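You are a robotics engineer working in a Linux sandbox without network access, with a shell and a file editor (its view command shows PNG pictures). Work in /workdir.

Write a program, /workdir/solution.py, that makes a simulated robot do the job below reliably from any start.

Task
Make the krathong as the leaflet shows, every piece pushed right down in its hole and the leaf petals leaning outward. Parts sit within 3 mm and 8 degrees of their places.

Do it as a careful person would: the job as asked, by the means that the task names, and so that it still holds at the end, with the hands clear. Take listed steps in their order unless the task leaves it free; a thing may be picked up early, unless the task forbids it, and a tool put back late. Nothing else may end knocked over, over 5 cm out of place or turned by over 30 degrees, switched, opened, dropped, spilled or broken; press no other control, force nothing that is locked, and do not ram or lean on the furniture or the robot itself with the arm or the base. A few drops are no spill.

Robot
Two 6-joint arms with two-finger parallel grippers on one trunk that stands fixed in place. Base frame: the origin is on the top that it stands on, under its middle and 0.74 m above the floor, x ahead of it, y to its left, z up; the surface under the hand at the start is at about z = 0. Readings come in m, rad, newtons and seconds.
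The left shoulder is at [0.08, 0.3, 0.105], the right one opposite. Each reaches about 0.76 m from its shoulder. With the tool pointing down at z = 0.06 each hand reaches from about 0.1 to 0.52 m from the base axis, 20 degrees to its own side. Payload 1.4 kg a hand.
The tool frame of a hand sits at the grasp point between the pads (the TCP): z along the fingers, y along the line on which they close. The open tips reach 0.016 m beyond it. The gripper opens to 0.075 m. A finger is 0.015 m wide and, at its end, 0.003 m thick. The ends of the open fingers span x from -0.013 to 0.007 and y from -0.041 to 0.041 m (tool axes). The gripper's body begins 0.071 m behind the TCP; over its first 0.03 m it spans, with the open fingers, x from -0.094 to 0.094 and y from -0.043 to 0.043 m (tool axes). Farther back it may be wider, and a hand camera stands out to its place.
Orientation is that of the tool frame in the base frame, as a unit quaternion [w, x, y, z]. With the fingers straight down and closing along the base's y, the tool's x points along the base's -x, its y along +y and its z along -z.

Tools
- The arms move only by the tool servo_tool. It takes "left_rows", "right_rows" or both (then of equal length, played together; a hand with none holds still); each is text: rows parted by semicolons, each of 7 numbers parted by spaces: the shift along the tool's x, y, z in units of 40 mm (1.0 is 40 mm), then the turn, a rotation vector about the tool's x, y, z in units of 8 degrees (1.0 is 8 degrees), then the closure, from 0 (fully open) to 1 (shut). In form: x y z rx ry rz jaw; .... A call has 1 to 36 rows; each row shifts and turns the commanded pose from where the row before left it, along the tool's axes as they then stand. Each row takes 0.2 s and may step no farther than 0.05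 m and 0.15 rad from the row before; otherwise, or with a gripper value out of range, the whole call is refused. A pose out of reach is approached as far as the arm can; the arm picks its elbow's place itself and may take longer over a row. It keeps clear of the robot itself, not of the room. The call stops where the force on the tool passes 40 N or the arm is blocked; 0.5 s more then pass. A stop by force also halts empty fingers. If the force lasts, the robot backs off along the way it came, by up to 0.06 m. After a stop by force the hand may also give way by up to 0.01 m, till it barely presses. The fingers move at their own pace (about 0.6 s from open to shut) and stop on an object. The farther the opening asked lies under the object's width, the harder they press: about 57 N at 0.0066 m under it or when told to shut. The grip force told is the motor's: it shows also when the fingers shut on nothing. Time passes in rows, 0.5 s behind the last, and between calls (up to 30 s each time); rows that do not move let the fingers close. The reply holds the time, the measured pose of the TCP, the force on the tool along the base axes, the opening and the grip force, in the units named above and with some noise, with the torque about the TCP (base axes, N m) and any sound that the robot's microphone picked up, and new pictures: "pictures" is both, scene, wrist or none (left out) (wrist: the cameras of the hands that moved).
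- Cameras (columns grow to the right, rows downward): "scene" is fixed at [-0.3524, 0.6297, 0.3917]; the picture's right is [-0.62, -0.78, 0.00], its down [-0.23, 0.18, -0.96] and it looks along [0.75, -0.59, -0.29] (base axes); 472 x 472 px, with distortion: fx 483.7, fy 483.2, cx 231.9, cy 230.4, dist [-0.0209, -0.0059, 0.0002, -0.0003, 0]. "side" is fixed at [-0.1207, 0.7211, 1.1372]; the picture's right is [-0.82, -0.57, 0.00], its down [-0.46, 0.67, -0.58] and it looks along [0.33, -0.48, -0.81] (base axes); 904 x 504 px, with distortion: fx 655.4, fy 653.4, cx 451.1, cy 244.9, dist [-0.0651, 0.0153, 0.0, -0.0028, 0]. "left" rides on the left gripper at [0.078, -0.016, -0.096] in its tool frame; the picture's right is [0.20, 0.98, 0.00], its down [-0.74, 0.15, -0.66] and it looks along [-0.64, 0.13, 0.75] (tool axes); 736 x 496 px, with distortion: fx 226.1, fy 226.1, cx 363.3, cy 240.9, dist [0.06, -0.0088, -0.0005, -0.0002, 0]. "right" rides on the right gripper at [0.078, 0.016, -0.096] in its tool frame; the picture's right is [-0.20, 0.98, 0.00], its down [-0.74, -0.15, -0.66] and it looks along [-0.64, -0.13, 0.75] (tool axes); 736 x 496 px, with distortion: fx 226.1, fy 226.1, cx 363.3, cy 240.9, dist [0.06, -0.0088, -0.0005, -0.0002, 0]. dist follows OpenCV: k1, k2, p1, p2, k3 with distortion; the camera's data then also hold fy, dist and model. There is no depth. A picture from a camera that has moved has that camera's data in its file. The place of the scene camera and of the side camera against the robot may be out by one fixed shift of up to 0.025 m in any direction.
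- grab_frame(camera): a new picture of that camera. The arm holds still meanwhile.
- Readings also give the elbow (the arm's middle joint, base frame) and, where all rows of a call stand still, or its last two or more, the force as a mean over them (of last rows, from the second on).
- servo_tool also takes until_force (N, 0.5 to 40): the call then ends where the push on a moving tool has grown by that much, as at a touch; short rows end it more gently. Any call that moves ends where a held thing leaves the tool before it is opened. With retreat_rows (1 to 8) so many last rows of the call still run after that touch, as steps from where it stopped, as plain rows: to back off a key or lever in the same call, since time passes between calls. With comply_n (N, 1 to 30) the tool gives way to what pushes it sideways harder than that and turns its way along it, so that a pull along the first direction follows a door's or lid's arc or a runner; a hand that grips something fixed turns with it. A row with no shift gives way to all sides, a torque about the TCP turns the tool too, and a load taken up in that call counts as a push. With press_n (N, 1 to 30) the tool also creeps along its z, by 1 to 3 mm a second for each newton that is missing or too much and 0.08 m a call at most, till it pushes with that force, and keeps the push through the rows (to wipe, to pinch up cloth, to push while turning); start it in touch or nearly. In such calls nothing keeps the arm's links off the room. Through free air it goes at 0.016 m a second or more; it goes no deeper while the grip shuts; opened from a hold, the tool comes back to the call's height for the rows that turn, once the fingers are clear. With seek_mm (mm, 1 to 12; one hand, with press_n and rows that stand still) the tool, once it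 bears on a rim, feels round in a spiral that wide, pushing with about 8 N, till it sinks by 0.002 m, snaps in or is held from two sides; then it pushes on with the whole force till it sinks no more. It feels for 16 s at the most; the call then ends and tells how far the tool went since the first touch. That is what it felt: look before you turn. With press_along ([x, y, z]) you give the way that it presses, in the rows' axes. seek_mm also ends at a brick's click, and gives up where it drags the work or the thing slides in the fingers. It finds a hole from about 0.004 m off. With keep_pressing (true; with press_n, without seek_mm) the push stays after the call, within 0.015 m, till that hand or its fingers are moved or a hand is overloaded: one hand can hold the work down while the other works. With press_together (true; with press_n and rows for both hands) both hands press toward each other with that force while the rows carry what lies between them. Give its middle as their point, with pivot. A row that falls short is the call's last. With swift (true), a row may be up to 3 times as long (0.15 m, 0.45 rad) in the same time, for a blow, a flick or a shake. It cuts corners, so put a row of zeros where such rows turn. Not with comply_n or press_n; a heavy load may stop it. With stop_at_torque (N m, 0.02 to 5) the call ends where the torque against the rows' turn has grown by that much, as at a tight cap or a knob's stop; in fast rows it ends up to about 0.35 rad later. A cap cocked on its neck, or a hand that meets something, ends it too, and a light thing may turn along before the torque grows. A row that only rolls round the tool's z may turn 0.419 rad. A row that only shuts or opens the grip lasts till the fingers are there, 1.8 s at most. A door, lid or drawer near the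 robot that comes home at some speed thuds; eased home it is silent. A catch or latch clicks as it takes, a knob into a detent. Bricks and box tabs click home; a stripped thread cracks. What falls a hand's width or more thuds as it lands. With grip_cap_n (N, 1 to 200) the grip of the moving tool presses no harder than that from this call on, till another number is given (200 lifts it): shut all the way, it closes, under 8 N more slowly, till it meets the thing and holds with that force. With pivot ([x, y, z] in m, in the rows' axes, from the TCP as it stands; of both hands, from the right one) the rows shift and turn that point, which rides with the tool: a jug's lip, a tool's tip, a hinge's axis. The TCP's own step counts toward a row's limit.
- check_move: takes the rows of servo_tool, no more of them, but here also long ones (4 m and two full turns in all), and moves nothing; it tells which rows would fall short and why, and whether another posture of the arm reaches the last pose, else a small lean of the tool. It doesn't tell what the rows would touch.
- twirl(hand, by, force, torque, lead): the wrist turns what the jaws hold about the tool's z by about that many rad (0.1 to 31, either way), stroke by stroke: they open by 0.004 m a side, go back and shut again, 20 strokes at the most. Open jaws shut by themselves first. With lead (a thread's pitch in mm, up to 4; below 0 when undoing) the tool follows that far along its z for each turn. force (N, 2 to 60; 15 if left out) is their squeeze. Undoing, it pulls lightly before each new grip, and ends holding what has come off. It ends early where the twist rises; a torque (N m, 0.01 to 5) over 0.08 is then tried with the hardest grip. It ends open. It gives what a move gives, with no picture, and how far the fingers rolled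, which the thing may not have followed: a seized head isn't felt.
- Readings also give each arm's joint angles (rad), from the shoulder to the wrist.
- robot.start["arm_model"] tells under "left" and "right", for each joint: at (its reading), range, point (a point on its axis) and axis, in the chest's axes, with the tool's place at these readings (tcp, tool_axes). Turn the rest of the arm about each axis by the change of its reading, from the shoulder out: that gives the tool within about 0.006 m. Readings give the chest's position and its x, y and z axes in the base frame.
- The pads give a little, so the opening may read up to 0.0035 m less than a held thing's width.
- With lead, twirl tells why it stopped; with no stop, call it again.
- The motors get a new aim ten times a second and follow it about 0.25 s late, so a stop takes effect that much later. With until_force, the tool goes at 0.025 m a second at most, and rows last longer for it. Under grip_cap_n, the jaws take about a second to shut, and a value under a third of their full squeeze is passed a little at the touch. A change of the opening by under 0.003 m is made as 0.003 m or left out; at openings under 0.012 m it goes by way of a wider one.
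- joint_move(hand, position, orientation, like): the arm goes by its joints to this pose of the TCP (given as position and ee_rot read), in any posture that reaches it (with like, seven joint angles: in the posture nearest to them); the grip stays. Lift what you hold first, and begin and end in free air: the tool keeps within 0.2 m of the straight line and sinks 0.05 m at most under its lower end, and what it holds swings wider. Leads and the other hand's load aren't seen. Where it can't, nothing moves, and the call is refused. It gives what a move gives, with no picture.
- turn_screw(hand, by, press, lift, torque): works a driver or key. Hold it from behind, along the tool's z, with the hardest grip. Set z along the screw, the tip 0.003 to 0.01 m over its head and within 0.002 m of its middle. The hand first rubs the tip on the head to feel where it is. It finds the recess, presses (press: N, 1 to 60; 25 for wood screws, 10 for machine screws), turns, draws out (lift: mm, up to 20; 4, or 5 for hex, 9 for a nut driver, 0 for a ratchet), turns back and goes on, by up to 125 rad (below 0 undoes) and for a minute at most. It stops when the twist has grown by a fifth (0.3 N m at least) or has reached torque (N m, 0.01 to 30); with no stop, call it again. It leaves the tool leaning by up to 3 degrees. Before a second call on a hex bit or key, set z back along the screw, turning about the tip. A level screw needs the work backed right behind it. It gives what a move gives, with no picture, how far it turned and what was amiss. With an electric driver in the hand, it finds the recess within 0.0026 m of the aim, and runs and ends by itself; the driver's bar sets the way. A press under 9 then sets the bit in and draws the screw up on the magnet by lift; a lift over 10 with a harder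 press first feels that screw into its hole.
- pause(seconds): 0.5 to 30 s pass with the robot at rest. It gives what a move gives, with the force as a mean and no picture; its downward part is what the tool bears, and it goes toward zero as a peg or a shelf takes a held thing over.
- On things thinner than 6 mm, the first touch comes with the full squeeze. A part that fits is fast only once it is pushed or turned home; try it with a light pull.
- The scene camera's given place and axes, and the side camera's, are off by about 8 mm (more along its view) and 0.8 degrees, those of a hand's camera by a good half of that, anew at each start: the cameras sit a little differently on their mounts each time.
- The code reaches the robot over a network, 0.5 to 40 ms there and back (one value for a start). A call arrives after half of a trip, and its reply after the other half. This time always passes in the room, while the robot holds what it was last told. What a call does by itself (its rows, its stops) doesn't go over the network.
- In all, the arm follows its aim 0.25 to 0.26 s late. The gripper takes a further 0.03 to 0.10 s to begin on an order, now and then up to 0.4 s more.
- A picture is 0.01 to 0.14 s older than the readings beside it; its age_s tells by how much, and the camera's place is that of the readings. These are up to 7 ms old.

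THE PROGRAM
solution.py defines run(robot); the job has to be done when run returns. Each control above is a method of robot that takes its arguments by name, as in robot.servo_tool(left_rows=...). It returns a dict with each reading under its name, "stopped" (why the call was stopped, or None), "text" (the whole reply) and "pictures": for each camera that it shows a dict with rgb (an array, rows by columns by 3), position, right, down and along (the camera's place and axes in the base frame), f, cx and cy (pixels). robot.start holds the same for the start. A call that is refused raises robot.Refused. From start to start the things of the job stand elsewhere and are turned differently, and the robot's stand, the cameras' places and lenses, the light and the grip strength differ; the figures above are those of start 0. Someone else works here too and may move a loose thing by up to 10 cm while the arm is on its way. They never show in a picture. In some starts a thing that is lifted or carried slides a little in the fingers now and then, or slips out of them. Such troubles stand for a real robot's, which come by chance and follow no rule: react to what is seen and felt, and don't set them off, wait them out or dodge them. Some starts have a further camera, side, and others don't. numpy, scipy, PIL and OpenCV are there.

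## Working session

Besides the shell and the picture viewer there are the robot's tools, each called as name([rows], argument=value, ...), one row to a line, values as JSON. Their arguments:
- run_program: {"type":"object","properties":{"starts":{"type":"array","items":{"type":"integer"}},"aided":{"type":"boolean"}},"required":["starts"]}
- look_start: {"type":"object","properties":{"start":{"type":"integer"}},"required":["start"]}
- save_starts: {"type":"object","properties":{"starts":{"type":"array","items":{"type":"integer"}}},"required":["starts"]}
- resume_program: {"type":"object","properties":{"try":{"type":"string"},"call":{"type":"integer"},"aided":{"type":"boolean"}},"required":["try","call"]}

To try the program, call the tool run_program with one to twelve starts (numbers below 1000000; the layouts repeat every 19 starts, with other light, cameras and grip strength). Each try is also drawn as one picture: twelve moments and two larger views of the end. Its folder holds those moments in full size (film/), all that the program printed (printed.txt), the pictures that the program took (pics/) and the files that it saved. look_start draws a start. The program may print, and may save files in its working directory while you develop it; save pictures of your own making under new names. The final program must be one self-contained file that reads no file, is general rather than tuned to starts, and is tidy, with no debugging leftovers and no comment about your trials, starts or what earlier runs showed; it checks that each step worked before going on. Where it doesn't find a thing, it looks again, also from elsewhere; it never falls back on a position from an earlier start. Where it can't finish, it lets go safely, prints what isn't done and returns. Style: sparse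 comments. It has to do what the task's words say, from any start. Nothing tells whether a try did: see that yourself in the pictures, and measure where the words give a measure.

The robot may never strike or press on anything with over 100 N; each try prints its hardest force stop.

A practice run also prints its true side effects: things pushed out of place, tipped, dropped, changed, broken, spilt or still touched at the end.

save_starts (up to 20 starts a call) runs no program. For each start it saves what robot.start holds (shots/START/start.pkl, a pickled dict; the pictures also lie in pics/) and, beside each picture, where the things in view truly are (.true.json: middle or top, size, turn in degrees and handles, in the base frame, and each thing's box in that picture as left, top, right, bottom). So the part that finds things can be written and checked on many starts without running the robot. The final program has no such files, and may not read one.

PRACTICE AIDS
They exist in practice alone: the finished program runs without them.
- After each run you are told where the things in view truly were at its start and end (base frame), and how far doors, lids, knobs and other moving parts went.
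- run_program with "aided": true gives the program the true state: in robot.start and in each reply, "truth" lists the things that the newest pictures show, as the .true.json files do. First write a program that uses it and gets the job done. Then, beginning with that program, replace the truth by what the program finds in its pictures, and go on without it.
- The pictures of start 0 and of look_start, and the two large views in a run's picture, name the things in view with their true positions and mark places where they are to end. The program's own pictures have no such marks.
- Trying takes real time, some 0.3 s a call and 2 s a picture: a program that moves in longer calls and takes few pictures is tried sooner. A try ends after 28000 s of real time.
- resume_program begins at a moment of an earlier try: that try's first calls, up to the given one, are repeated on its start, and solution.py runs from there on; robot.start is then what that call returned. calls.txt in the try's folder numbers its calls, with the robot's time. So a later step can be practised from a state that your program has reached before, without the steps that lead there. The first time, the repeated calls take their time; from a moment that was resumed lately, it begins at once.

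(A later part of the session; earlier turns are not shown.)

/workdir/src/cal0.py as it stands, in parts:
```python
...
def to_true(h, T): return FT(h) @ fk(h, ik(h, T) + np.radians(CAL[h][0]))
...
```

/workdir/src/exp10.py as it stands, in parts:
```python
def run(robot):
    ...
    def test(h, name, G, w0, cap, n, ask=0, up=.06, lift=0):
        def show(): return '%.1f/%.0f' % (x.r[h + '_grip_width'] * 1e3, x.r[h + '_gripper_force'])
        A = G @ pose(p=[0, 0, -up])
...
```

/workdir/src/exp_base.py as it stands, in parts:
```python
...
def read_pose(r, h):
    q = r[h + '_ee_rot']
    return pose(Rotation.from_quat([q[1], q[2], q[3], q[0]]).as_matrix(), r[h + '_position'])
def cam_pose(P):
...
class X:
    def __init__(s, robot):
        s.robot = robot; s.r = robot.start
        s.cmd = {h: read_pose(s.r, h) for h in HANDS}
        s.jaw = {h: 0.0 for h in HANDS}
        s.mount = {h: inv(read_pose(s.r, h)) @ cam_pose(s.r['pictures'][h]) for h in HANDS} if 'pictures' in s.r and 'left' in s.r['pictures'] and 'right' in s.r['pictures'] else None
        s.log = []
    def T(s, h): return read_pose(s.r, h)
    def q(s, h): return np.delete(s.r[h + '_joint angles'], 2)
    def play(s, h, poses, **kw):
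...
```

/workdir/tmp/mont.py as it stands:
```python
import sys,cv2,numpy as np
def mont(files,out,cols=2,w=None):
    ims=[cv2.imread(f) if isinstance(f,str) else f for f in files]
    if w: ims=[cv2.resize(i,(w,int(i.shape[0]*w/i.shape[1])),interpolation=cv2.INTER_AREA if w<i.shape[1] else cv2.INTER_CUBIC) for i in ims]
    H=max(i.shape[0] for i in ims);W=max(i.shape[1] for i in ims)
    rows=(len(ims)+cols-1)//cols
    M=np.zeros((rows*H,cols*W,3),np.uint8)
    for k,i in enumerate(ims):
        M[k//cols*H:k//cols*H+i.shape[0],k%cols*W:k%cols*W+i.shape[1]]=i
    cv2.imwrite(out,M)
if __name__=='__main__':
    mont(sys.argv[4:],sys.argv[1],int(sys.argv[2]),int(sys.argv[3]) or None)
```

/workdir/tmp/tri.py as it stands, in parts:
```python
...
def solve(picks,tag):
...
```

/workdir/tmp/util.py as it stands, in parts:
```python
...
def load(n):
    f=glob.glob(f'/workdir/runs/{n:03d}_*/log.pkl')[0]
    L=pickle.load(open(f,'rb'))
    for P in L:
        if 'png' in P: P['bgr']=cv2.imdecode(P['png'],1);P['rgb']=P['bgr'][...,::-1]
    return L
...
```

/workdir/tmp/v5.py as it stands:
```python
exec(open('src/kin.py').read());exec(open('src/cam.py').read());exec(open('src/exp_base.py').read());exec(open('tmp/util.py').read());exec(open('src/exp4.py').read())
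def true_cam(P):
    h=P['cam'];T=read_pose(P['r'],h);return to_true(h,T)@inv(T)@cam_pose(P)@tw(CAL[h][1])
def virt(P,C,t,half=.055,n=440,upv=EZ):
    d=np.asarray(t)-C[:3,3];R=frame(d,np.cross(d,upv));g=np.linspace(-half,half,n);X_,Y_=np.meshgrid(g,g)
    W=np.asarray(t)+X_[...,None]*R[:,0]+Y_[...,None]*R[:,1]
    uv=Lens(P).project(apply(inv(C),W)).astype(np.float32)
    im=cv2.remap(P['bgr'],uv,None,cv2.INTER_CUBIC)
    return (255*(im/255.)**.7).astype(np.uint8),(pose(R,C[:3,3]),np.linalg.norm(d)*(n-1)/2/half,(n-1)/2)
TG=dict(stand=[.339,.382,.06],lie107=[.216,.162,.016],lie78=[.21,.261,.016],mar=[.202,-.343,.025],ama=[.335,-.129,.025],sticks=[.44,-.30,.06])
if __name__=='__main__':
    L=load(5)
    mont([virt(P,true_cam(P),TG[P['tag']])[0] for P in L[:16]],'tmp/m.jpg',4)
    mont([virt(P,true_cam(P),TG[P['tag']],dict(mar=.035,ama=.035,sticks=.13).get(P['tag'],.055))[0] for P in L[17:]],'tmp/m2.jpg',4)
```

```bash
cd /workdir; mkdir -p prog build; cat > prog/a_kin.py <<'E'
"""Makes the krathong: finds the pieces with the hand cameras and sets them into the base in the leaflet's order."""
import functools
import itertools
from types import SimpleNamespace

import cv2
import numpy as np
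from scipy import ndimage, optimize
from scipy.spatial import ConvexHull, cKDTree
from scipy.spatial.transform import Rotation

MM = 0.001
DEG = np.pi / 180
EX, EY, EZ = np.eye(3)
SIDE = {'left': 1.0, 'right': -1.0}
RNG = np.random.default_rng(0)


class Setback(Exception):
    """A step did not work; the job looks again and goes on."""


# ---------------------------------------------------------------- poses, one or many at a time

def norm(v):
    return np.linalg.norm(v, axis=-1)


def unit(v):
    v = np.asarray(v, float)
    return v / (norm(v)[..., None] + 1e-12)


def rot(v):
    v = np.asarray(v, float)
    if v.ndim == 1:
        return cv2.Rodrigues(v)[0]
    return Rotation.from_rotvec(v.reshape(-1, 3)).as_matrix().reshape(v.shape + (3,))


def turn(axis, angle):
    return rot(np.asarray(angle)[..., None] * axis)


def rotvec(R):
    return Rotation.from_matrix(R[..., :3, :3].reshape(-1, 3, 3)).as_rotvec().reshape(R.shape[:-2] + (3,))


def pose(R=np.eye(3), p=(0, 0, 0)):
    T = np.zeros(np.broadcast_shapes(np.shape(R)[:-2], np.shape(p)[:-1]) + (4, 4))
    T[..., :3, :3], T[..., :3, 3], T[..., 3, 3] = R, p, 1
    return T


def inv(T):
    R = T[..., :3, :3].swapaxes(-1, -2)
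    return pose(R, -(R @ T[..., :3, 3:])[..., 0])


def apply(T, P):
    shift = T[..., None, :3, 3] if np.ndim(P) > 1 else T[..., :3, 3]
    return np.asarray(P) @ T[..., :3, :3].swapaxes(-1, -2) + shift


def twist(x):
    return pose(rot(x[..., 3:6]), x[..., :3])


def untwist(T):
    return np.concatenate([T[..., :3, 3], rotvec(T)], -1)


def shifted(T, d):
    return pose(T[..., :3, :3], T[..., :3, 3] + d)


def backed(T, d):
    return shifted(T, -d * T[..., :3, 2])


def frame(z, x):
    z = unit(z)
    x = unit(x - z * (x * z).sum(-1, keepdims=True))
    return np.stack(np.broadcast_arrays(x, np.cross(z, x), z), -1)


def polar(a, elevation=0.0):
    a, elevation = np.broadcast_arrays(a, elevation)
    return np.stack([np.cos(a) * np.cos(elevation), np.sin(a) * np.cos(elevation), np.sin(elevation)], -1)


def wrap(a, period=2 * np.pi):
    return (a + period / 2) % period - period / 2


def heading(v):
    return np.arctan2(v[..., 1], v[..., 0])


def gap(A, B):
    return norm(A[..., :3, 3] - B[..., :3, 3]), norm(rotvec(inv(A) @ B))


def straight(A, B, step):
    """Poses along the line from A, which is left out, to B."""
    far, wide = gap(A, B)
    n = max(1, int(np.ceil(max(far, 0.15 * wide) / step)))
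    return A @ twist(np.arange(1, n + 1)[:, None] / n * untwist(inv(A) @ B))


def along(a, b, step):
    n = max(1, int(round(norm(b - a) / step)))
    return a + (b - a) * ((np.arange(n) + 0.5) / n)[:, None]


# ---------------------------------------------------------------- kinematics

Q_LOW = np.array([-2.583, -1.535, 0.45, -1.535, 0.235, -2.059])
Q_HIGH = np.array([3.019, 2.059, 3.054, 1.535, 2.906, 2.059])
UPPER, FORE, FORE_UP, WRIST, HAND, CRANK = 0.264, 0.245, 0.06, 0.074, 0.1664, 0.044
SHOULDER_R, SHOULDER_Z = 0.02, 0.105
TOOL_AT_REST = np.array([[0, 0, 1.0], [0, 1, 0], [-1, 0, 0]])


def foot(hand):
    return np.array([0.06, 0.3 * SIDE[hand], 0.0])


def chain(hand, q):
    """The tool's pose, and the places of shoulder, elbow, the forearm's two ends and the wrist."""
    s = SIDE[hand]
    R1 = turn(EZ, -s * q[..., 0])
    R3 = R1 @ turn(EY, q[..., 1] + q[..., 2] - np.pi / 2)
    R4 = R3 @ turn(EY, q[..., 3])
    R6 = R4 @ turn(EZ, s * (q[..., 4] - np.pi / 2)) @ turn(EX, -s * q[..., 5])
    shoulder = foot(hand) + R1 @ [SHOULDER_R, 0, SHOULDER_Z]
    elbow = shoulder + R1 @ turn(EY, q[..., 1]) @ [0, 0, UPPER]
    end = elbow + R3 @ [FORE, 0, FORE_UP]
    wrist = end + R4 @ [WRIST, 0, 0]
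    tool = pose(R6 @ TOOL_AT_REST, wrist + R6 @ [HAND, 0, -CRANK])
    return tool, np.stack([shoulder, elbow, elbow + R3 @ [FORE_UP, 0, FORE_UP], end, wrist], -2)


def fk(hand, q):
    return chain(hand, q)[0]


def ik(hand, T):
    """Joint angles for tool poses; NaN where they are out of reach."""
    s = SIDE[hand]
    x, z = T[..., :3, 0], T[..., :3, 2]
    w = T[..., :3, 3] - CRANK * x - HAND * z - foot(hand)
    az = heading(w)
    c, n = np.cos(az), np.sin(az)
    pitch = np.arctan2(-z[..., 2], z[..., 0] * c + z[..., 1] * n)
    yaw = np.arcsin(np.clip(z[..., 1] * c - z[..., 0] * n, -1, 1))
    r = norm(w[..., :2]) - SHOULDER_R - WRIST * np.cos(pitch)
    h = w[..., 2] - SHOULDER_Z + WRIST * np.sin(pitch)
    fore, d = np.hypot(FORE, FORE_UP), np.hypot(r, h)
    with np.errstate(invalid='ignore'):
        q2 = np.arctan2(r, h) - np.arccos((UPPER ** 2 + d ** 2 - fore ** 2) / (2 * UPPER * d))
        q3 = np.arccos((d ** 2 - UPPER ** 2 - fore ** 2) / (2 * UPPER * fore)) + np.arctan2(FORE_UP, FORE)
    up = polar(az, np.pi / 2 - pitch)
    q6 = -s * np.arctan2((x * np.cross(up, z)).sum(-1), -(x * up).sum(-1))
    return np.stack([-s * az, q2, q3, wrap(pitch - (q2 + q3 - np.pi / 2)), np.pi / 2 + s * yaw, q6], -1)


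def slack(q):
    """How far the nearest joint is from its limit."""
    return np.nan_to_num(np.minimum(q - Q_LOW, Q_HIGH - q), nan=-1.0).min(-1)

E
python3 - <<'E'
import numpy as np
A={};exec(open('/workdir/src/kin.py').read(),A);B={};exec(open('/workdir/prog/a_kin.py').read(),B)
q=np.random.default_rng(0).uniform([-1,-.5,.6,-1,.5,-2],[1,1,2,1.2,2.5,2],(1000,6))
import time;t=time.time();T=B['fk']('right',q);print(time.time()-t,abs(T[5]-A['fk']('right',q[5])).max(),np.nanmedian(abs(B['ik']('right',T)-q)),abs(B['fk']('left',q[3])-A['fk']('left',q[3])).max())
t=time.time();[B['fk']('right',q[i]) for i in range(100)];print((time.time()-t)/100)
for q in ([-.2,-.35,1.6,1.3,1.57,0],[-.1,-.2,1.55,1.3,1.57,0]): print(B['chain']('left',np.array(q))[0].round(2),B['chain']('left',np.array(q))[1].round(2))
E
cat > tmp/v4.py <<'E'
__name__='x'
exec(open('tmp/v5.py').read())
L=load(4);G=[P for P in L if P['tag']=='gripper']
out=[virt(P,true_cam(P),apply(to_true('left',read_pose(P['r'],'left')),[-.02,0,-.09]),.15,520)[0] for P in G]
mont(out,'tmp/m.jpg',3)
E
python3 tmp/v4.py
```

```text
0.0015292167663574219 2.220446049250313e-16 2.220446049250313e-16 0.0
6.383419036865235e-05
[[-0.81 -0.2   0.55  0.3 ]
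 [-0.16  0.98  0.11  0.35]
 [-0.56 -0.   -0.83  0.26]
 [ 0.    0.    0.    1.  ]] [[ 0.08  0.3   0.1 ]
 [-0.01  0.29  0.35]
 [ 0.03  0.29  0.43]
 [ 0.2   0.33  0.49]
 [ 0.24  0.34  0.43]]
[[-0.88 -0.1   0.47  0.33]
 [-0.09  1.    0.05  0.33]
 [-0.47 -0.   -0.88  0.24]
 [ 0.    0.    0.    1.  ]] [[0.08 0.3  0.1 ]
 [0.03 0.3  0.36]
 [0.07 0.3  0.44]
 [0.25 0.32 0.48]
 [0.29 0.32 0.41]]
```

View /workdir/tmp/m.jpg

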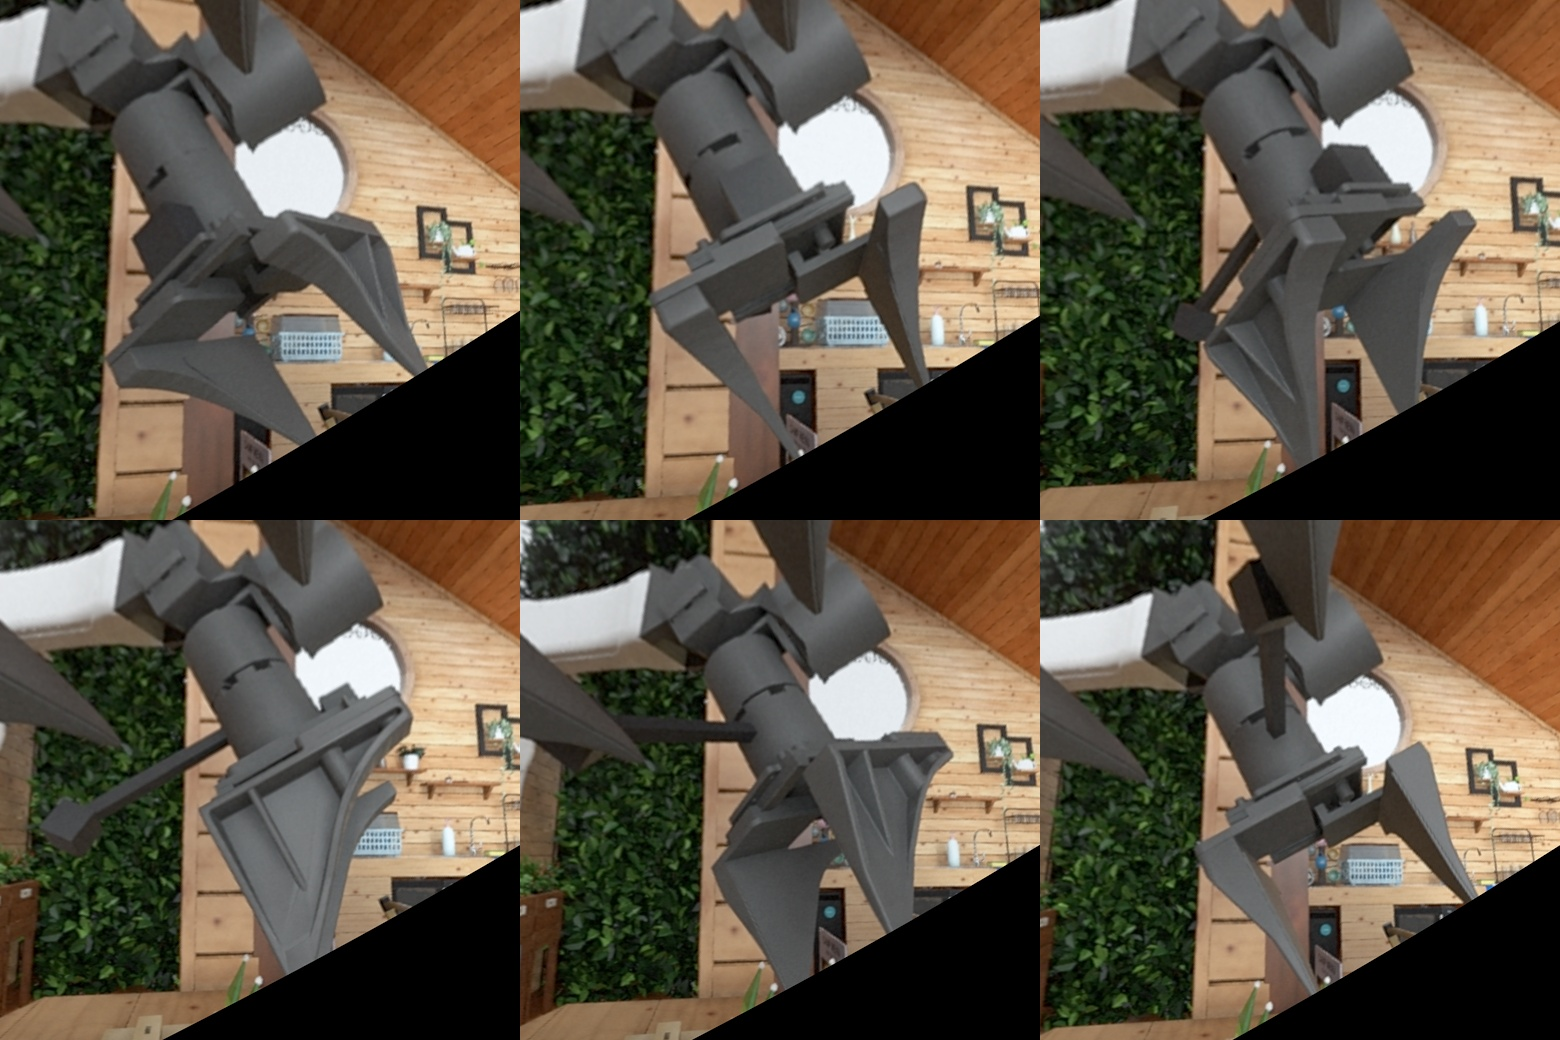

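```bash
cd /workdir; cat > prog/b_fit.py <<'E'

# ---------------------------------------------------------------- shapes

BEVELS = unit([v for v in itertools.product((-1, 0, 1), repeat=3) if any(v)])


class Solid:
    """A convex body."""

    def __init__(self, points, colour=None):
        hull = ConvexHull(points)
        eq = hull.equations
        self.colour, self.points = colour, hull.points[hull.vertices]
        self.planes = eq[np.unique(np.round(eq, 5), axis=0, return_index=True)[1]]
        self.bounds = np.vstack([self.planes, np.c_[BEVELS, -(self.points @ BEVELS.T).max(0)]])
        self.centre = (self.points.min(0) + self.points.max(0)) / 2
        self.radius = norm(self.points - self.centre).max()
        self.edges = [(*hull.points[np.delete(hull.simplices[i], k)], eq[i, :3], eq[j, :3])
                      for i, near in enumerate(hull.neighbors) for k, j in enumerate(near)
                      if i < j and eq[i, :3] @ eq[j, :3] < 0.9995]

    def distance(self, P):
        return (self.bounds[:, :3] @ P.T + self.bounds[:, 3:]).max(0)

    def crossed(self, eye, P, grow=0.0):
        """Whether the solid lies on the way from the eye to each point."""
        d = P - eye
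        t = np.clip(d @ (self.centre - eye) / (d * d).sum(1), 0, 1)
        hit = norm(eye + t[:, None] * d - self.centre) < self.radius + grow
        if hit.any():
            a = self.planes[:, :3] @ eye + self.planes[:, 3] - grow
            b = d[hit] @ self.planes[:, :3].T
            t = -a / np.where(np.abs(b) < 1e-12, 1e-12, b)
            hit[hit] = np.where(b < 0, t, 0).max(1).clip(0) < np.where(b >= 0, t, 1).min(1).clip(None, 1)
        return hit


def box(low, high):
    return np.array(list(itertools.product(*zip(low, high))), float)


def ring(radius, z=0.0, n=16):
    return radius * polar(2 * np.pi * np.arange(n) / n) + z * EZ


def lathe(profile, n=16):
    return np.vstack([ring(r, z, n) for r, z in profile])


class Shape:
    """Coloured solids, and marks: polygons on their faces, counter-clockwise about the face's normal."""

    def __init__(self, solids, marks=(), step=2.5 * MM):
        self.solids = solids
        self.points = np.vstack([solid.points for solid in solids])
        self.hull = Solid(box(self.points.min(0), self.points.max(0)))
        rows, colours, owner = [], [], []
        for solid in solids:
            for a, b, n1, n2 in solid.edges if solid.colour else ():
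                for p in along(a, b, step):
                    rows.append([p, unit(b - a), n1, n2, n1 + n2])
                    colours.append(solid.colour)
                    owner.append(-1)
        for k, (corners, normal, colour) in enumerate(marks):
            for a, b in zip(corners, np.roll(corners, -1, 0)):
                for p in along(a, b, step):
                    rows.append([p, unit(b - a), normal, -normal, np.cross(b - a, normal)])
                    colours.append(colour)
                    owner.append(k)
        self.rows, self.colours, self.owner = np.array(rows).reshape(-1, 5, 3), np.array(colours), np.array(owner)

    def distance(self, P):
        return np.min([solid.distance(P) for solid in self.solids], 0)

    def crossed(self, eye, P, grow=0.0):
        hit = self.hull.crossed(eye, P, grow)
        if hit.any():
            hit[hit] = np.any([solid.crossed(eye, P[hit], grow) for solid in self.solids], 0)
        return hit

    def outline(self, eye):
        """Points of the contour seen from the eye, with its direction, its outer side, colour and mark."""
        P, tangent, n1, n2, out = self.rows.transpose(1, 0, 2)
        ray = unit(eye - P)
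        f1, f2 = (ray * n1).sum(1), (ray * n2).sum(1)
        k = np.flatnonzero(np.where(self.owner < 0, f1 * f2 < 0, f1 > 0.3))
        side = unit(np.cross(tangent[k], ray[k]))
        side *= np.sign((side * out[k]).sum(1))[:, None]
        free = ~self.crossed(eye, P[k] + np.where(self.owner[k, None] >= 0, 3 * MM * ray[k], 0.3 * MM * side))
        for solid in self.solids:
            same = self.colours[k] == solid.colour
            if same.any():
                free[same] &= ~solid.crossed(eye, (P[k] + 0.8 * MM * side - 0.1 * ray[k])[same])
        k = k[free]
        return P[k], tangent[k], side[free], self.colours[k], self.owner[k]


class Node:
    """A pose under estimation, with what is known of it beforehand. Without a spread it is fixed."""

    def __init__(self, T, spread=None, parent=None):
        self.T, self.prior, self.parent, self.info = T, T, parent, None
        if spread is not None:
            sigma = np.concatenate([np.broadcast_to(s, 3) for s in spread])
            A = np.kron(np.eye(2), T[:3, :3])
            self.info = A.T @ np.diag(sigma ** -2.0) @ A

    def line(self):
        return [self] + (self.parent.line() if self.parent else [])

    def world(self):
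        return self.parent.world() @ self.T if self.parent else self.T


class Thing:
    """A shape at a place."""

    def __init__(self, shape, T=np.eye(4), spread=None, parent=None):
        self.shape, self.node = shape, Node(T, spread, parent)

    @property
    def T(self):
        return self.node.world()

    def crossed(self, eye, P, grow=0.0):
        back = inv(self.T)
        return self.shape.crossed(apply(back, eye), apply(back, P), grow)


# ---------------------------------------------------------------- pictures, and fitting shapes to them

class Lens:
    def __init__(self, picture):
        self.f = np.array([picture['f'], picture.get('fy', picture['f'])], float)
        self.c = np.array([picture['cx'], picture['cy']], float)
        self.dist = np.array(picture.get('dist', np.zeros(5)), float)
        self.K = np.array([[self.f[0], 0, self.c[0]], [0, self.f[1], self.c[1]], [0, 0, 1]])
        self.size = np.array(picture['rgb'].shape[1::-1])

    def project(self, P):
        z = np.maximum(P[..., 2], MM)
        x, y = P[..., 0] / z, P[..., 1] / z
        k1, k2, p1, p2, k3 = self.dist
        r2 = np.minimum(x * x + y * y, 4.5)
        k = 1 + r2 * (k1 + r2 * (k2 + r2 * k3))
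        u = x * k + 2 * p1 * x * y + p2 * (r2 + 2 * x * x)
        v = y * k + 2 * p2 * x * y + p1 * (r2 + 2 * y * y)
        return np.stack([u, v], -1) * self.f + self.c

    def rays(self, uv):
        uv = np.asarray(uv, float)
        if not uv.size:
            return np.zeros((0, 3))
        stop = (cv2.TERM_CRITERIA_COUNT, 20, 0)
        xy = cv2.undistortPointsIter(uv.reshape(-1, 1, 2), self.K, self.dist, None, None, stop).reshape(uv.shape)
        return unit(np.concatenate([xy, np.ones_like(xy[..., :1])], -1))

    def covers(self, P, margin=3):
        uv = self.project(P)
        return (P[..., 2] > 0.02) & np.all((uv >= margin) & (uv <= self.size - 1 - margin), -1)


def sample(image, uv):
    flat = np.clip(uv, -99, 4000).astype(np.float32).reshape(-1, 2)
    grid = np.zeros((len(flat) // 1000 * 1000 + 1000, 2), np.float32)
    grid[:len(flat)] = flat
    out = cv2.remap(image, grid.reshape(-1, 1000, 2), None, cv2.INTER_LINEAR)
    return out.reshape((-1,) + image.shape[2:])[:len(flat)].reshape(uv.shape[:-1] + image.shape[2:])


class View:
    """A picture from a hand's camera, with the pose of that hand and what was in the way."""

    def __init__(self, arm, rgb, others=()):
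        self.arm, self.raw, self.others = arm, rgb, list(others)
        self.q, self.width = arm.q, arm.width
        self.renew()

    def renew(self, T=None, spread=(1.5 * MM, 0.25 * DEG)):
        self.node = Node(self.arm.tool(self.q) if T is None else T, spread)
        self.mount = self.arm.mount()
        self.rgb = self.raw * self.arm.gains
        self.blockers = [Thing(gripper(self.width), parent=self.node)] + self.others

    def camera(self):
        return self.node.world() @ self.mount

    def eye(self):
        return self.camera()[:3, 3]

    def pixel(self, P):
        return self.arm.lens.project(apply(inv(self.camera()), P))

    def ray(self, uv):
        return self.arm.lens.rays(uv) @ self.camera()[:3, :3].T

    def sees(self, P, things=(), grow=MM):
        seen, eye = self.arm.lens.covers(apply(inv(self.camera()), P)), self.eye()
        for thing in itertools.chain(self.blockers, things):
            if seen.any():
                seen[seen] = ~thing.crossed(eye, P[seen], grow)
        return seen


# Mixes of red, green and blue that are higher inside a thing of this colour than around it,
# and the least step across its edge as a part of the brightness. A crease may step either way.
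CUES = {'dark': ((-0.5, -0.5, 0), 0.10), 'light': ((0.5, 0.6, -0.4), 0.08), 'green': ((-1, 1.2, -0.2), 0.06),
        'white': ((-0.3, 0, 1), 0.08), 'orange': ((0.35, 0, -1), 0.08), 'purple': ((0.2, -1, 0.6), 0.08),
        'yellow': ((0.35, 0.35, -1), 0.08), 'red': ((0.75, -1, 0.2), 0.05), 'tan': ((0.3, -0.4, -0.5), 0.06),
        'crease': ((0.2, 0.6, 0.2), 0.05)}


def find_edges(rgb, uv, normal, colours, reach):
    """The shift along each normal to the likeliest edge, and a weight for it."""
    s = np.arange(-reach - 2.5, reach + 2.75, 0.5)
    line = uv[:, None] + s[:, None] * normal[:, None]
    side = 0.6 * normal[:, None, ::-1] * [1, -1]
    profile = (sample(rgb, line + side) + sample(rgb, line - side)) / 2
    mix = np.array([CUES[c][0] for c in colours])
    least = np.array([CUES[c][1] for c in colours])
    level = ndimage.maximum_filter1d(profile[..., :2].mean(-1), 9, axis=1) + 12
    fall = -7 * ndimage.gaussian_filter1d(np.einsum('nsc,nc->ns', profile, mix), 1.3, axis=1, order=1)
    fall = np.where((colours == 'crease')[:, None], np.abs(fall), fall)
    strength = fall / level / least[:, None]
    peak = (fall >= np.roll(fall, 1, 1)) & (fall >= np.roll(fall, -1, 1)) & (np.abs(s) <= reach + 0.5)
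    merit = np.where(peak, np.sqrt(strength.clip(0)) * np.exp(-0.5 * (s / reach) ** 2), 0)
    i, k = np.arange(len(uv)), np.argmax(merit, 1).clip(1, len(s) - 2)
    a, b, c = fall[i, k - 1], fall[i, k], fall[i, k + 1]
    shift = s[k] + 0.25 * (a - c) / np.minimum(a - 2 * b + c, -1e-6)
    return shift.clip(-reach - 1, reach + 1), np.where(peak[i, k], (strength[i, k] - 0.8).clip(0, 1), 0)


def match(view, thing, others, reach):
    """Pairs the thing's contour with edges in the picture."""
    T = thing.T
    P, tangent, side, colours, marks = thing.shape.outline(apply(inv(T), view.eye()))
    k = view.sees(apply(T, P), [other for other in others if other is not thing])
    if not k.any():
        return None
    P, tangent, side, colours, marks = P[k], tangent[k], side[k], colours[k], marks[k]
    uv = view.pixel(apply(T, P))
    normal = unit(view.pixel(apply(T, P + 1e-4 * tangent)) - uv)[:, ::-1] * [1, -1]
    normal *= np.sign(((view.pixel(apply(T, P + 1e-4 * side)) - uv) * normal).sum(1))[:, None]
    shift, weight = find_edges(view.rgb, uv, normal, colours, reach)
    return SimpleNamespace(view=view, thing=thing, P=P, normal=normal, goal=(uv * normal).sum(1) + shift,
                           weight=weight, miss=shift, colours=colours, marks=marks)


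def agreement(matches, thing, colours=None, view=None, within=1.2):
    """The part of a thing's contour that lies on an edge, and how many of its points were in sight."""
    hits = [(m.weight * (np.abs(m.miss) < within))[np.isin(m.colours, colours or m.colours)]
            for m in matches if m.thing is thing and view in (None, m.view)]
    hits = np.concatenate(hits + [[]])
    return hits.sum() / max(len(hits), 1), len(hits)


def fit(views, things, others=(), reaches=(8, 5, 3, 2, 2), fixed=()):
    """Moves the free nodes till the things' contours lie on the pictures' edges."""
    nodes = {n: None for item in [*views, *things] for n in item.node.line() if n.info is not None and n not in fixed}
    slot = {n: slice(6 * k, 6 * k + 6) for k, n in enumerate(nodes)}
    for reach in reaches:
        matches = [m for m in (match(view, thing, others, reach) for view in views for thing in things) if m]
        for scale in (0.8, 0.45, 0.3):
            H, g = np.zeros((6 * len(nodes),) * 2), np.zeros(6 * len(nodes))
            for m in matches:
                W = apply(m.thing.T, m.P)
                at = (m.view.pixel(W + 1e-5 * np.eye(4, 3)[:, None]) * m.normal).sum(-1)
                slope, m.miss = (at[:3] - at[3]).T / 1e-5, m.goal - at[3]
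                J = np.zeros((len(W), len(g)))
                for sign, line in ((1, m.thing.node.line()), (-1, m.view.node.line())):
                    for n in line:
                        if n in slot:
                            T = n.world()
                            local = slope @ T[:3, :3]
                            J[:, slot[n]] += sign * np.hstack([local, np.cross(apply(inv(T), W), local)])
                w = m.weight / (1 + (m.miss / (scale * reach)) ** 2) ** 2 / (0.3 * reach) ** 2
                H += J.T @ (J * w[:, None])
                g += J.T @ (w * m.miss)
            for n in nodes:
                H[slot[n], slot[n]] += n.info
                g[slot[n]] -= n.info @ untwist(inv(n.prior) @ n.T)
            step = np.linalg.solve(H, g)
            for n in nodes:
                n.T = n.T @ twist(step[slot[n]])
    cover = np.linalg.inv(H)
    for n in nodes:
        n.cover = cover[slot[n], slot[n]]
    return matches

E
cat > prog/c_model.py <<'E'

# ---------------------------------------------------------------- the gripper and the things of the job

# Cuts through a finger: z, x of its back, and y of its inner and outer face beyond half the opening.
FINGER = MM * np.array([[16, -4, 0, 3], [13, -8, 0, 3.5], [1, -17, 0.5, 5.5], [-8, -24, 1, 7.5], [-20, -33, 1.6, 11],
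                        [-38, -53, 2.6, 17], [-54, -82, 3.5, 24], [-61, -94, 4, 24], [-70, -94, 4, 24]])
FINGER_FRONT = 6.5 * MM


@functools.lru_cache(None)
def gripper_at(half):
    solids = [Solid(box((-0.094, -0.045, -0.085), (0.005, 0.045, -0.07)))]
    for s in (-1, 1):
        for cuts in (FINGER[:4], FINGER[3:6], FINGER[5:]):
            solids.append(Solid([[x, s * (half + y), z] for z, back, *faces in cuts
                                 for x in (back, FINGER_FRONT) for y in faces]))
    return Shape(solids)


def gripper(width):
    return gripper_at(round(width / 2, 4))


def finger_balls():
    balls, z = [], FINGER[0, 0] - 1.6 * MM
    while z > FINGER[-1, 0]:
        back, inner, outer = (np.interp(-z, -FINGER[:, 0], FINGER[:, k]) for k in (1, 2, 3))
        r = (outer - inner) / 2
        xs = np.linspace(back + r, FINGER_FRONT - r, int((FINGER_FRONT - back - 2 * r) / (1.5 * r + MM)) + 2)
        balls += [[x, inner + r, z, r + 0.05 * max(0, 5 * MM - z)] for x in xs]
        z -= 1.4 * r + 0.7 * MM
    return np.array(balls)


FINGER_BALLS = finger_balls()
HAND_BALLS = MM * np.array([[x, y, -80, 21] for x in (-82, -56, -32, -7) for y in (-34, -11, 11, 34)]
                           + [[-44, 0, z, 40] for z in (-112, -140, -170)]
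                           + [[x, -x / 5, -100, 13] for x in (5, 20, 35, 50, 65)] + [[88, -18, -106, 27]])

BASE_TOP, BASE_RADIUS = 40 * MM, 92 * MM


def circle_of(kind, radius, count, start=0.0):
    angles = start + 2 * np.pi * np.arange(count) / count
    return [(kind, pose(turn(EZ, a - np.pi / 2), radius * polar(a))) for a in angles]


# A hole's frame lies in the base's top, with its y pointing outward.
HOLES = (circle_of('marigold', 49 * MM, 3, np.pi / 3) + circle_of('amaranth', 54 * MM, 3)
         + circle_of('petal', 81 * MM, 9) + circle_of('candle', 0, 1) + circle_of('incense', 27 * MM, 3))
MOUTHS = {'marigold': ring(3.5 * MM, n=10), 'amaranth': ring(2.85 * MM, n=8), 'candle': ring(6.25 * MM),
          'incense': ring(2.15 * MM, n=8),
          'petal': MM * np.array([[10.25, -2.35, 0], [10.25, 2.35, 0], [-10.25, 2.35, 0], [-10.25, -2.35, 0]])}


@functools.lru_cache(None)
def base_shape(filled=()):
    marks = [(apply(T, MOUTHS[kind]), EZ, 'dark') for k, (kind, T) in enumerate(HOLES) if k not in filled]
    return Shape([Solid(lathe([(BASE_RADIUS, -BASE_TOP), (BASE_RADIUS, 0)], 36))], marks)

E
cat > prog/d_rig.py <<'E'

# ---------------------------------------------------------------- the arms

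OPEN = 75 * MM
ROOM, FAR = 10 * MM, 35 * MM
PARK = np.array([-0.25, -0.3, 1.6, 1.3, 1.57, 0])
# What the readings may be out by: joint zeros, the foot's pose, the camera's pose on the hand, and sag.
ERROR_SPREAD = np.r_[DEG * np.array([1, 1, 1, 4, 4, 2]), [12 * MM] * 3, [DEG] * 3, [6 * MM] * 3, [0.5 * DEG] * 3,
                     [0.3 * DEG] * 4]


class Arm:
    def __init__(self, hand, start):
        self.hand, self.error, self.held = hand, np.zeros(len(ERROR_SPREAD)), None
        self.gains = np.ones(3, np.float32)
        self.read(start)
        self.aim, self.asked = self.q, OPEN
        picture = start['pictures'][hand]
        self.lens = Lens(picture)
        self.given_mount = inv(fk(hand, self.q)) @ pose(frame(picture['along'], picture['right']), picture['position'])

    def read(self, reply):
        angles = np.delete(reply[self.hand + '_joint angles'], 2)
        finer = ik(self.hand, pose(fk(self.hand, angles)[:3, :3], reply[self.hand + '_position']))
        self.q = finer if np.abs(finer - angles).max() < 0.01 else angles
        self.width, self.squeeze = reply[self.hand + '_grip_width'], reply[self.hand + '_gripper_force']

    def offsets(self, q, error):
        fore = q[..., 1] + q[..., 2] - np.pi / 2
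        sag = np.zeros(np.shape(q))
        sag[..., 1] = error[18] * np.sin(q[..., 1]) + error[19] * np.cos(fore)
        sag[..., 2] = error[20] * np.cos(fore)
        sag[..., 3] = error[21] * np.cos(fore + q[..., 3])
        return error[:6] + sag

    def stand(self, error):
        return pose(p=foot(self.hand)) @ twist(error[6:12]) @ pose(p=-foot(self.hand))

    def mount(self, error=None):
        return self.given_mount @ twist((self.error if error is None else error)[12:18])

    def tool(self, q=None, error=None):
        """Where the tool truly is at these readings."""
        q, error = self.q if q is None else q, self.error if error is None else error
        return self.stand(error) @ fk(self.hand, q + self.offsets(q, error))

    def joints(self, T):
        """The readings at which the tool truly is at these poses."""
        q = ik(self.hand, inv(self.stand(self.error)) @ T)
        return q - self.offsets(q - self.error[:6], self.error)

    def hand_balls(self, width, load=None):
        fingers = FINGER_BALLS + [0, width / 2, 0, 0]
        balls = [fingers, fingers * [1, -1, 1, 1], HAND_BALLS * [1, SIDE[self.hand], 1, 1]]
        return np.vstack(balls + ([] if load is None else [load]))

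    def balls(self, q, width, load=None):
        """Centres and radii of balls that fill the arm: the links first, then the hand and its load."""
        stand, local = self.stand(self.error), self.hand_balls(width, load)
        tool, points = chain(self.hand, q + self.offsets(q, self.error))
        out = unit(np.cross(np.cross(points[:, 4] - points[:, 3], tool[:, :3, 2]), tool[:, :3, 2]))
        out = np.cross(points[:, 4] - points[:, 3], np.cross(EZ, points[:, 0] - foot(self.hand)))
        housing = points[:, 4] + 0.05 * unit(out) * np.sign(out[:, 2:] + 0.3 * (out[:, :2] * points[:, 0, :2]).sum(1)[:, None] * 0 + 1e-9)
        up = np.cross(points[:, 4] - points[:, 3], np.cross(EZ, points[:, 0] - foot(self.hand)))
        links = np.concatenate([LINK_BLEND @ points, (points[:, 4] + 0.055 * unit(up))[:, None]], 1)
        centres = np.concatenate([links, apply(tool, local[:, :3])], 1)
        return apply(stand, centres), np.r_[LINK_RADII, local[:, 3]]


def link_balls():
    ends = np.eye(5)
    blend = [(1 - s) * ends[a] + s * ends[a + 1] for a, count in enumerate((6, 2, 5, 2)) for s in np.arange(count) / count]
    return np.array(blend + [ends[4]]), MM * np.array([60] + [48] * 5 + [55] * 2 + [45] * 5 + [52] * 3 + [48])


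LINK_BLEND, LINK_RADII = link_balls()
LINKS = len(LINK_RADII)


class Balls:
    """An arm as an obstacle."""

    def __init__(self, centres, radii):
        self.centres, self.radii = centres, radii
        self.points = np.vstack([centres - radii[:, None], centres + radii[:, None]])

    def distance(self, P):
        return (cdist(P, self.centres) - self.radii).min(1)


def gaps(centres, radii, things):
    """The gap between each ball and the nearest thing or the table, up to FAR."""
    flat, r = centres.reshape(-1, 3), np.broadcast_to(radii, centres.shape[:-1]).ravel()
    out = np.minimum(flat[:, 2] - r, FAR)
    low = np.flatnonzero(flat[:, 2] - r < 0.15 + FAR)
    for thing in things:
        T = thing.T
        corners = apply(T, thing.shape.points)
        a, b = corners.min(0), corners.max(0)
        near = low if b[2] < 0.15 else np.arange(len(flat))
        for k in (1, 0, 2):
            near = near[np.abs(flat[near, k] - (a[k] + b[k]) / 2) - r[near] < (b[k] - a[k]) / 2 + FAR]
        if len(near):
            out[near] = np.minimum(out[near], thing.shape.distance(apply(inv(T), flat[near])) - r[near])
    return out.reshape(centres.shape[:-1])


def rod_distance(P, a, b):
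    t = (((P - a) * (b - a)).sum(-1) / ((b - a) ** 2).sum(-1)).clip(0, 1)
    return norm(P - a - t[..., None] * (b - a))


class Rig:
    """Moves the arms round what is known to be on the table."""

    def __init__(self, robot):
        self.robot = robot
        self.left, self.right = Arm('left', robot.start), Arm('right', robot.start)
        self.arms = (self.left, self.right)

    def other(self, arm):
        return self.right if arm is self.left else self.left

    def obstacles(self):
        raise NotImplementedError

    def load(self, arm):
        return None

    def as_obstacle(self, arm, q=None, width=None):
        centres, radii = arm.balls((arm.q if q is None else q)[None], arm.width if width is None else width,
                                   self.load(arm))
        return Thing(Balls(centres[0], radii))

    def room(self, arm, q, width, things, load=None, each=False):
        """The least gap between the arm, in each of these postures, and the things or the robot's own stand."""
        centres, radii = arm.balls(q, width, load)
        out = gaps(centres[:, 2:], radii[2:], things)
        hand, r = centres[:, LINKS:], radii[LINKS:]
        own = np.minimum(rod_distance(hand, foot(arm.hand), foot(arm.hand) + SHOULDER_Z * EZ) - 0.042,
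                         rod_distance(hand, centres[:, :1], centres[:, 6:7]) - 0.045)
        out = np.minimum(out[:, LINKS - 2:], np.minimum(own - r, out[:, :LINKS - 2].min(1, keepdims=True)))
        return out if each else out.min(1)

    def rows(self, arm, path, width):
        T = fk(arm.hand, np.vstack([arm.aim, path]))
        steps = untwist(inv(T[:-1]) @ T[1:]) / np.repeat([40 * MM, 8 * DEG], 3)
        return ';'.join(' '.join('%.6f' % v for v in [*step, 1 - width / OPEN]) for step in steps)

    def play(self, arm, path, **options):
        for k in range(0, len(path), 36):
            part = np.array(path[k:k + 36])
            reply = self.robot.servo_tool(**{arm.hand + '_rows': self.rows(arm, part, arm.asked)}, **options)
            for each in self.arms:
                each.read(reply)
            trouble = reply['stopped'] or next((v for key, v in reply.items() if 'out of reach' in key), None)
            arm.aim = arm.q if trouble else part[-1]
            if trouble:
                raise Setback(trouble)

    def grip(self, arm, width, **options):
        arm.asked = width
        self.play(arm, [arm.aim], **options)

    def slide(self, arm, T, step=8 * MM):
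        """Takes the aim along a straight line, bent only where a joint would pass its limit."""
        path = arm.joints(straight(arm.tool(arm.aim), T, step))
        if slack(path).min() < -0.15:
            raise Setback('out of reach')
        self.play(arm, path.clip(Q_LOW, Q_HIGH))

    def raised(self, arm, q, rise):
        """A posture with the tool higher by so much, leaning outward as far as it has to."""
        T = arm.tool(q)
        axis = unit(np.cross(T[:3, 3] - foot(arm.hand), EZ))
        options = arm.joints(pose(turn(axis, DEG * np.arange(0, 60, 2)) @ T[:3, :3], T[:3, 3] + rise * EZ))
        fine = slack(options) > 0.01
        return options[np.argmax(fine)] if fine.any() else q

    def trace(self, arm, stops, width, things):
        """Postures at short steps through the stops, the way covered, and the room at each."""
        path = [stops[0][None]]
        for a, b in zip(stops, stops[1:]):
            n = int(np.abs(b - a) @ [0.45, 0.45, 0.35, 0.25, 0.2, 0.12] / (9 * MM)) + 1
            path.append(a + (b - a) * np.arange(1, n + 1)[:, None] / n)
        path = np.vstack(path)
        T = fk(arm.hand, path)
        far, wide = gap(T[:-1], T[1:])
        way = np.r_[0, np.cumsum(np.maximum(far, 0.3 * wide))]
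        return path, way, self.room(arm, path, width, things, self.load(arm))

    def route(self, arm, goal, things):
        """Rows to the goal that keep clear of the things; short ones where it is tight."""
        start, width = arm.aim, max(arm.asked, arm.width)
        ends = np.minimum(self.room(arm, np.array([start, goal]), width, things, self.load(arm)), ROOM) - 1.5 * MM
        best = None
        for attempt in range(70):
            rises = RNG.uniform(0.01, 0.07 if attempt < 8 else 0.2, 2)
            stops = [self.raised(arm, q, rise) for q, rise in zip((start, goal), rises)] if attempt else []
            if attempt > 20:
                middle = (stops[0] + stops[1]) / 2 + RNG.normal([0, -0.3, 0, 0, 0, 0], 0.3)
                stops.insert(1, middle.clip(Q_LOW + 0.02, Q_HIGH - 0.02))
            path, way, room = self.trace(arm, [start, *stops, goal], width, things)
            need = np.minimum(ROOM, np.minimum(ends[0] + 0.1 * way, ends[1] + 0.1 * (way[-1] - way)))
            if (room >= need).all():
                best = path, way, room
                break
        if best is None:
            return None
        path, way, room = best
        pace = np.minimum(1.1 * ndimage.minimum_filter1d(room, 5), 12 * MM + 0.6 * (way[-1] - way)).clip(8 * MM, 38 * MM)
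        ticks = np.r_[0, np.cumsum(np.diff(way) / pace[1:])]
        at = np.linspace(0, ticks[-1], int(ticks[-1]) + 2)[1:]
        return np.stack([np.interp(at, ticks, angles) for angles in path.T], -1)

    def travel(self, arm, goal, things=None):
        other = self.other(arm)
        things = self.obstacles() if things is None else things
        path = self.route(arm, goal, things + [self.as_obstacle(other)])
        if path is None:
            raise Setback('no clear way for the %s arm' % arm.hand)
        self.play(arm, path)

    def look(self, arm):
        other = self.other(arm)
        rgb = self.robot.grab_frame(camera=arm.hand)['pictures'][arm.hand]['rgb']
        points = chain(other.hand, other.q + other.offsets(other.q, other.error))[1]
        cube = 0.04 * BEVELS
        links = [Solid(np.vstack([a + cube, b + cube])) for a, b in zip(points, points[1:])]
        motor = Shape([Solid(lathe([(0.033, -0.08), (0.033, -0.2)], 8) - CRANK * EX),
                       Solid(box((0, -0.034, -0.122), (0.104, 0.01, -0.09)) * [1, SIDE[other.hand], 1])])
        return View(arm, rgb, [Thing(Shape(links), other.stand(other.error)), Thing(motor, other.tool()),
                               Thing(gripper(other.width), other.tool())])

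    def viewpoints(self, arm, targets, distance, elevation, count=3000, wide=0.9):
        """Clear postures from which the hand's camera has one of the targets in its picture."""
        targets = np.atleast_2d(targets)[RNG.integers(len(np.atleast_2d(targets)), size=count)]
        out = polar(RNG.uniform(-np.pi, np.pi, count), DEG * RNG.uniform(*elevation, count))
        spot = np.c_[RNG.uniform(-wide, wide, count), RNG.uniform(-0.7, 0.1, count), np.ones(count)]
        R = frame(-out, RNG.normal(size=(count, 3))) @ frame(spot, EY).swapaxes(-1, -2)
        q = arm.joints(pose(R, targets + RNG.uniform(*distance, count)[:, None] * out) @ inv(arm.mount()))
        q = q[slack(q) > 0.04][:400]
        if not len(q):
            return q
        things = self.obstacles() + [self.as_obstacle(self.other(arm))]
        return q[self.room(arm, q, arm.asked, things, self.load(arm)) > ROOM + 2 * MM]

    def in_sight(self, arm, q, points, margin=15):
        """Which points the camera has in its picture, past its own fingers, in each posture."""
        local = apply(inv(arm.tool(q)), points)
        mount = arm.mount()
        seen = arm.lens.covers(apply(inv(mount), local), margin)
        seen[seen] = ~gripper(arm.asked).crossed(mount[:3, 3], local[seen], 3 * MM)
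        return seen

E
python3 - <<'E'
s=open('/workdir/prog/d_rig.py').read()
a=s.index("        out = unit(np.cross(np.cross(points[:, 4]");b=s.index("        up = np.cross(points[:, 4]")
s=s[:a]+s[b:]
open('/workdir/prog/d_rig.py','w').write(s)
s=open('/workdir/prog/a_kin.py').read()
s=s.replace("from scipy.spatial.transform","from scipy.spatial.distance import cdist\nfrom scipy.spatial.transform")
open('/workdir/prog/a_kin.py','w').write(s)
E
cat > tmp/t_balls.py <<'E'
for f in 'a_kin b_fit c_model d_rig'.split(): exec(open(f'prog/{f}.py').read())
exec(open('tmp/util.py').read());import re
print(len(FINGER_BALLS),len(HAND_BALLS),LINKS)
st=pickle.load(open('shots/0/start.pkl','rb'));arms={h:Arm(h,st) for h in SIDE}
CAL = {'left': ([-0.71,0.65,0.32,2.74,-3.89,0.65],[-1.11,1.6,0.12,0.16,0.15,0.04],[11.66,6.78,-1.88,0.56,-0.79,0.26]),
       'right': ([-0.11,0.22,0.44,1.49,-1.92,-0.97],[-1.72,1.6,-10.89,0.12,0.36,0.16],[8.16,-5.94,0.28,-0.77,-0.68,-0.04])}
D=pickle.load(open('runs/016_start0/probe.pkl','rb'))
def probe():
  hit=[];free=[]
  for d in D:
    m=re.search(r'row (\d): .*short by ([\d.]+)',d['text']);G=d['G']
    if m and m.group(1)=='2': G=G@pose(p=[0,0,-float(m.group(2))])
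    elif m: continue
    cl,rl=arms['left'].balls(ik('left',d['L'])[None],.02);cr,rr=arms['right'].balls(ik('right',G)[None],.075*(1-d['jaw']))
    M=cdist(cl[0],cr[0])-rl[:,None]-rr;nf=LINKS+2*len(FINGER_BALLS)
    (hit if m else free).append([M[:LINKS].min(),M[:,:LINKS].min(),M[nf:,nf:].min(),M[-6:,nf+16:-6].min(),M[nf+16:-6,-6:].min()])
  print((np.array(hit)*1e3).round().astype(int).T);print((np.sort(free,0)[:5]*1e3).round().T)
probe()
for h,(o,m,f) in CAL.items(): arms[h].error[:18]=np.r_[DEG*np.array(o),MM*np.array(f[:3]),DEG*np.array(f[3:]),MM*np.array(m[:3]),DEG*np.array(m[3:])]
probe()
L=[P for P in load(4) if P['tag']=='gripper'];out=[]
def draw(im,C,lens,c,r):
    p=apply(inv(C),c);uv=lens.project(p)
    for u,z,k in zip(uv,p[:,2],r):
        if z>.03: cv2.circle(im,tuple(int(v) for v in u*2),int(2*k/z*lens.f[0]),(255,255,0),1,cv2.LINE_AA)
for P in L[1:4:2]:
    for a in arms.values(): a.read(P['r'])
    im=cv2.resize(P['bgr'],None,fx=2,fy=2);c,r=arms['left'].balls(arms['left'].q[None],arms['left'].width)
    draw(im,arms['right'].tool()@arms['right'].mount(),arms['right'].lens,c[0],r);out.append(up(im)[300:,350:1250])
for a in arms.values(): a.read(st)
for cam in('scene','side'):
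    P=st['pictures'][cam];im=cv2.resize(P['rgb'][...,::-1],None,fx=2,fy=2)
    for a in arms.values():
        c,r=a.balls(a.q[None],a.width);draw(im,pose(frame(P['along'],P['right']),P['position']),Lens(P),c[0],r)
    out.append(im[:692,:900] if cam=='scene' else im[200:892,400:1300])
mont(out,'tmp/m.jpg',2)
E
python3 tmp/t_balls.py
```

```text
68 25 17
[[ -9  -6  -4 -12 -15   6  -8   7   7   0   4  -7   6   2 -11]
 [ 46  43  44  61  49  22  38 -12  51  34  56 -23  27 -18  47]
 [ -3 -12 -13  21  25 -29 -15 -36  -5 -28   3 -40 -32 -34 -16]
 [ 81 105 104 136 118  69  89  53 103  93 117  45  85  49 102]
 [ 63  72  64  93  82  59  64  72  87  62  91  57  54  66  70]]
[[-21.  -9.  -6.  -6.  -5.]
 [-21. -21. -15. -13. -12.]
 [-40. -39. -39. -39. -39.]
 [-21. -17. -15. -13.  -5.]
 [-37. -33. -20. -20. -19.]]
[[  4   2   2  -1  -2  14   2  10  14  12  14  -3  12   3  -8]
 [ 56  54  55  67  58  31  47  -1  64  42  64 -11  34  -6  59]
 [  2   0  -2  32  32 -22  -8 -33   7 -20  12 -37 -22 -33  -4]
 [ 90 115 113 145 125  80  99  64 115 103 127  56  94  60 113]
 [ 72  84  76 106  94  69  76  78  95  71 100  64  64  73  82]]
[[ -8.  -7.  -3.  -3.  -1.]
 [-12. -10.  -7.  -4.  -3.]
 [-44. -37. -37. -35. -35.]
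 [-11. -10.  -4.   1.   6.]
 [-22. -19.  -5.  -5.  -4.]]
```

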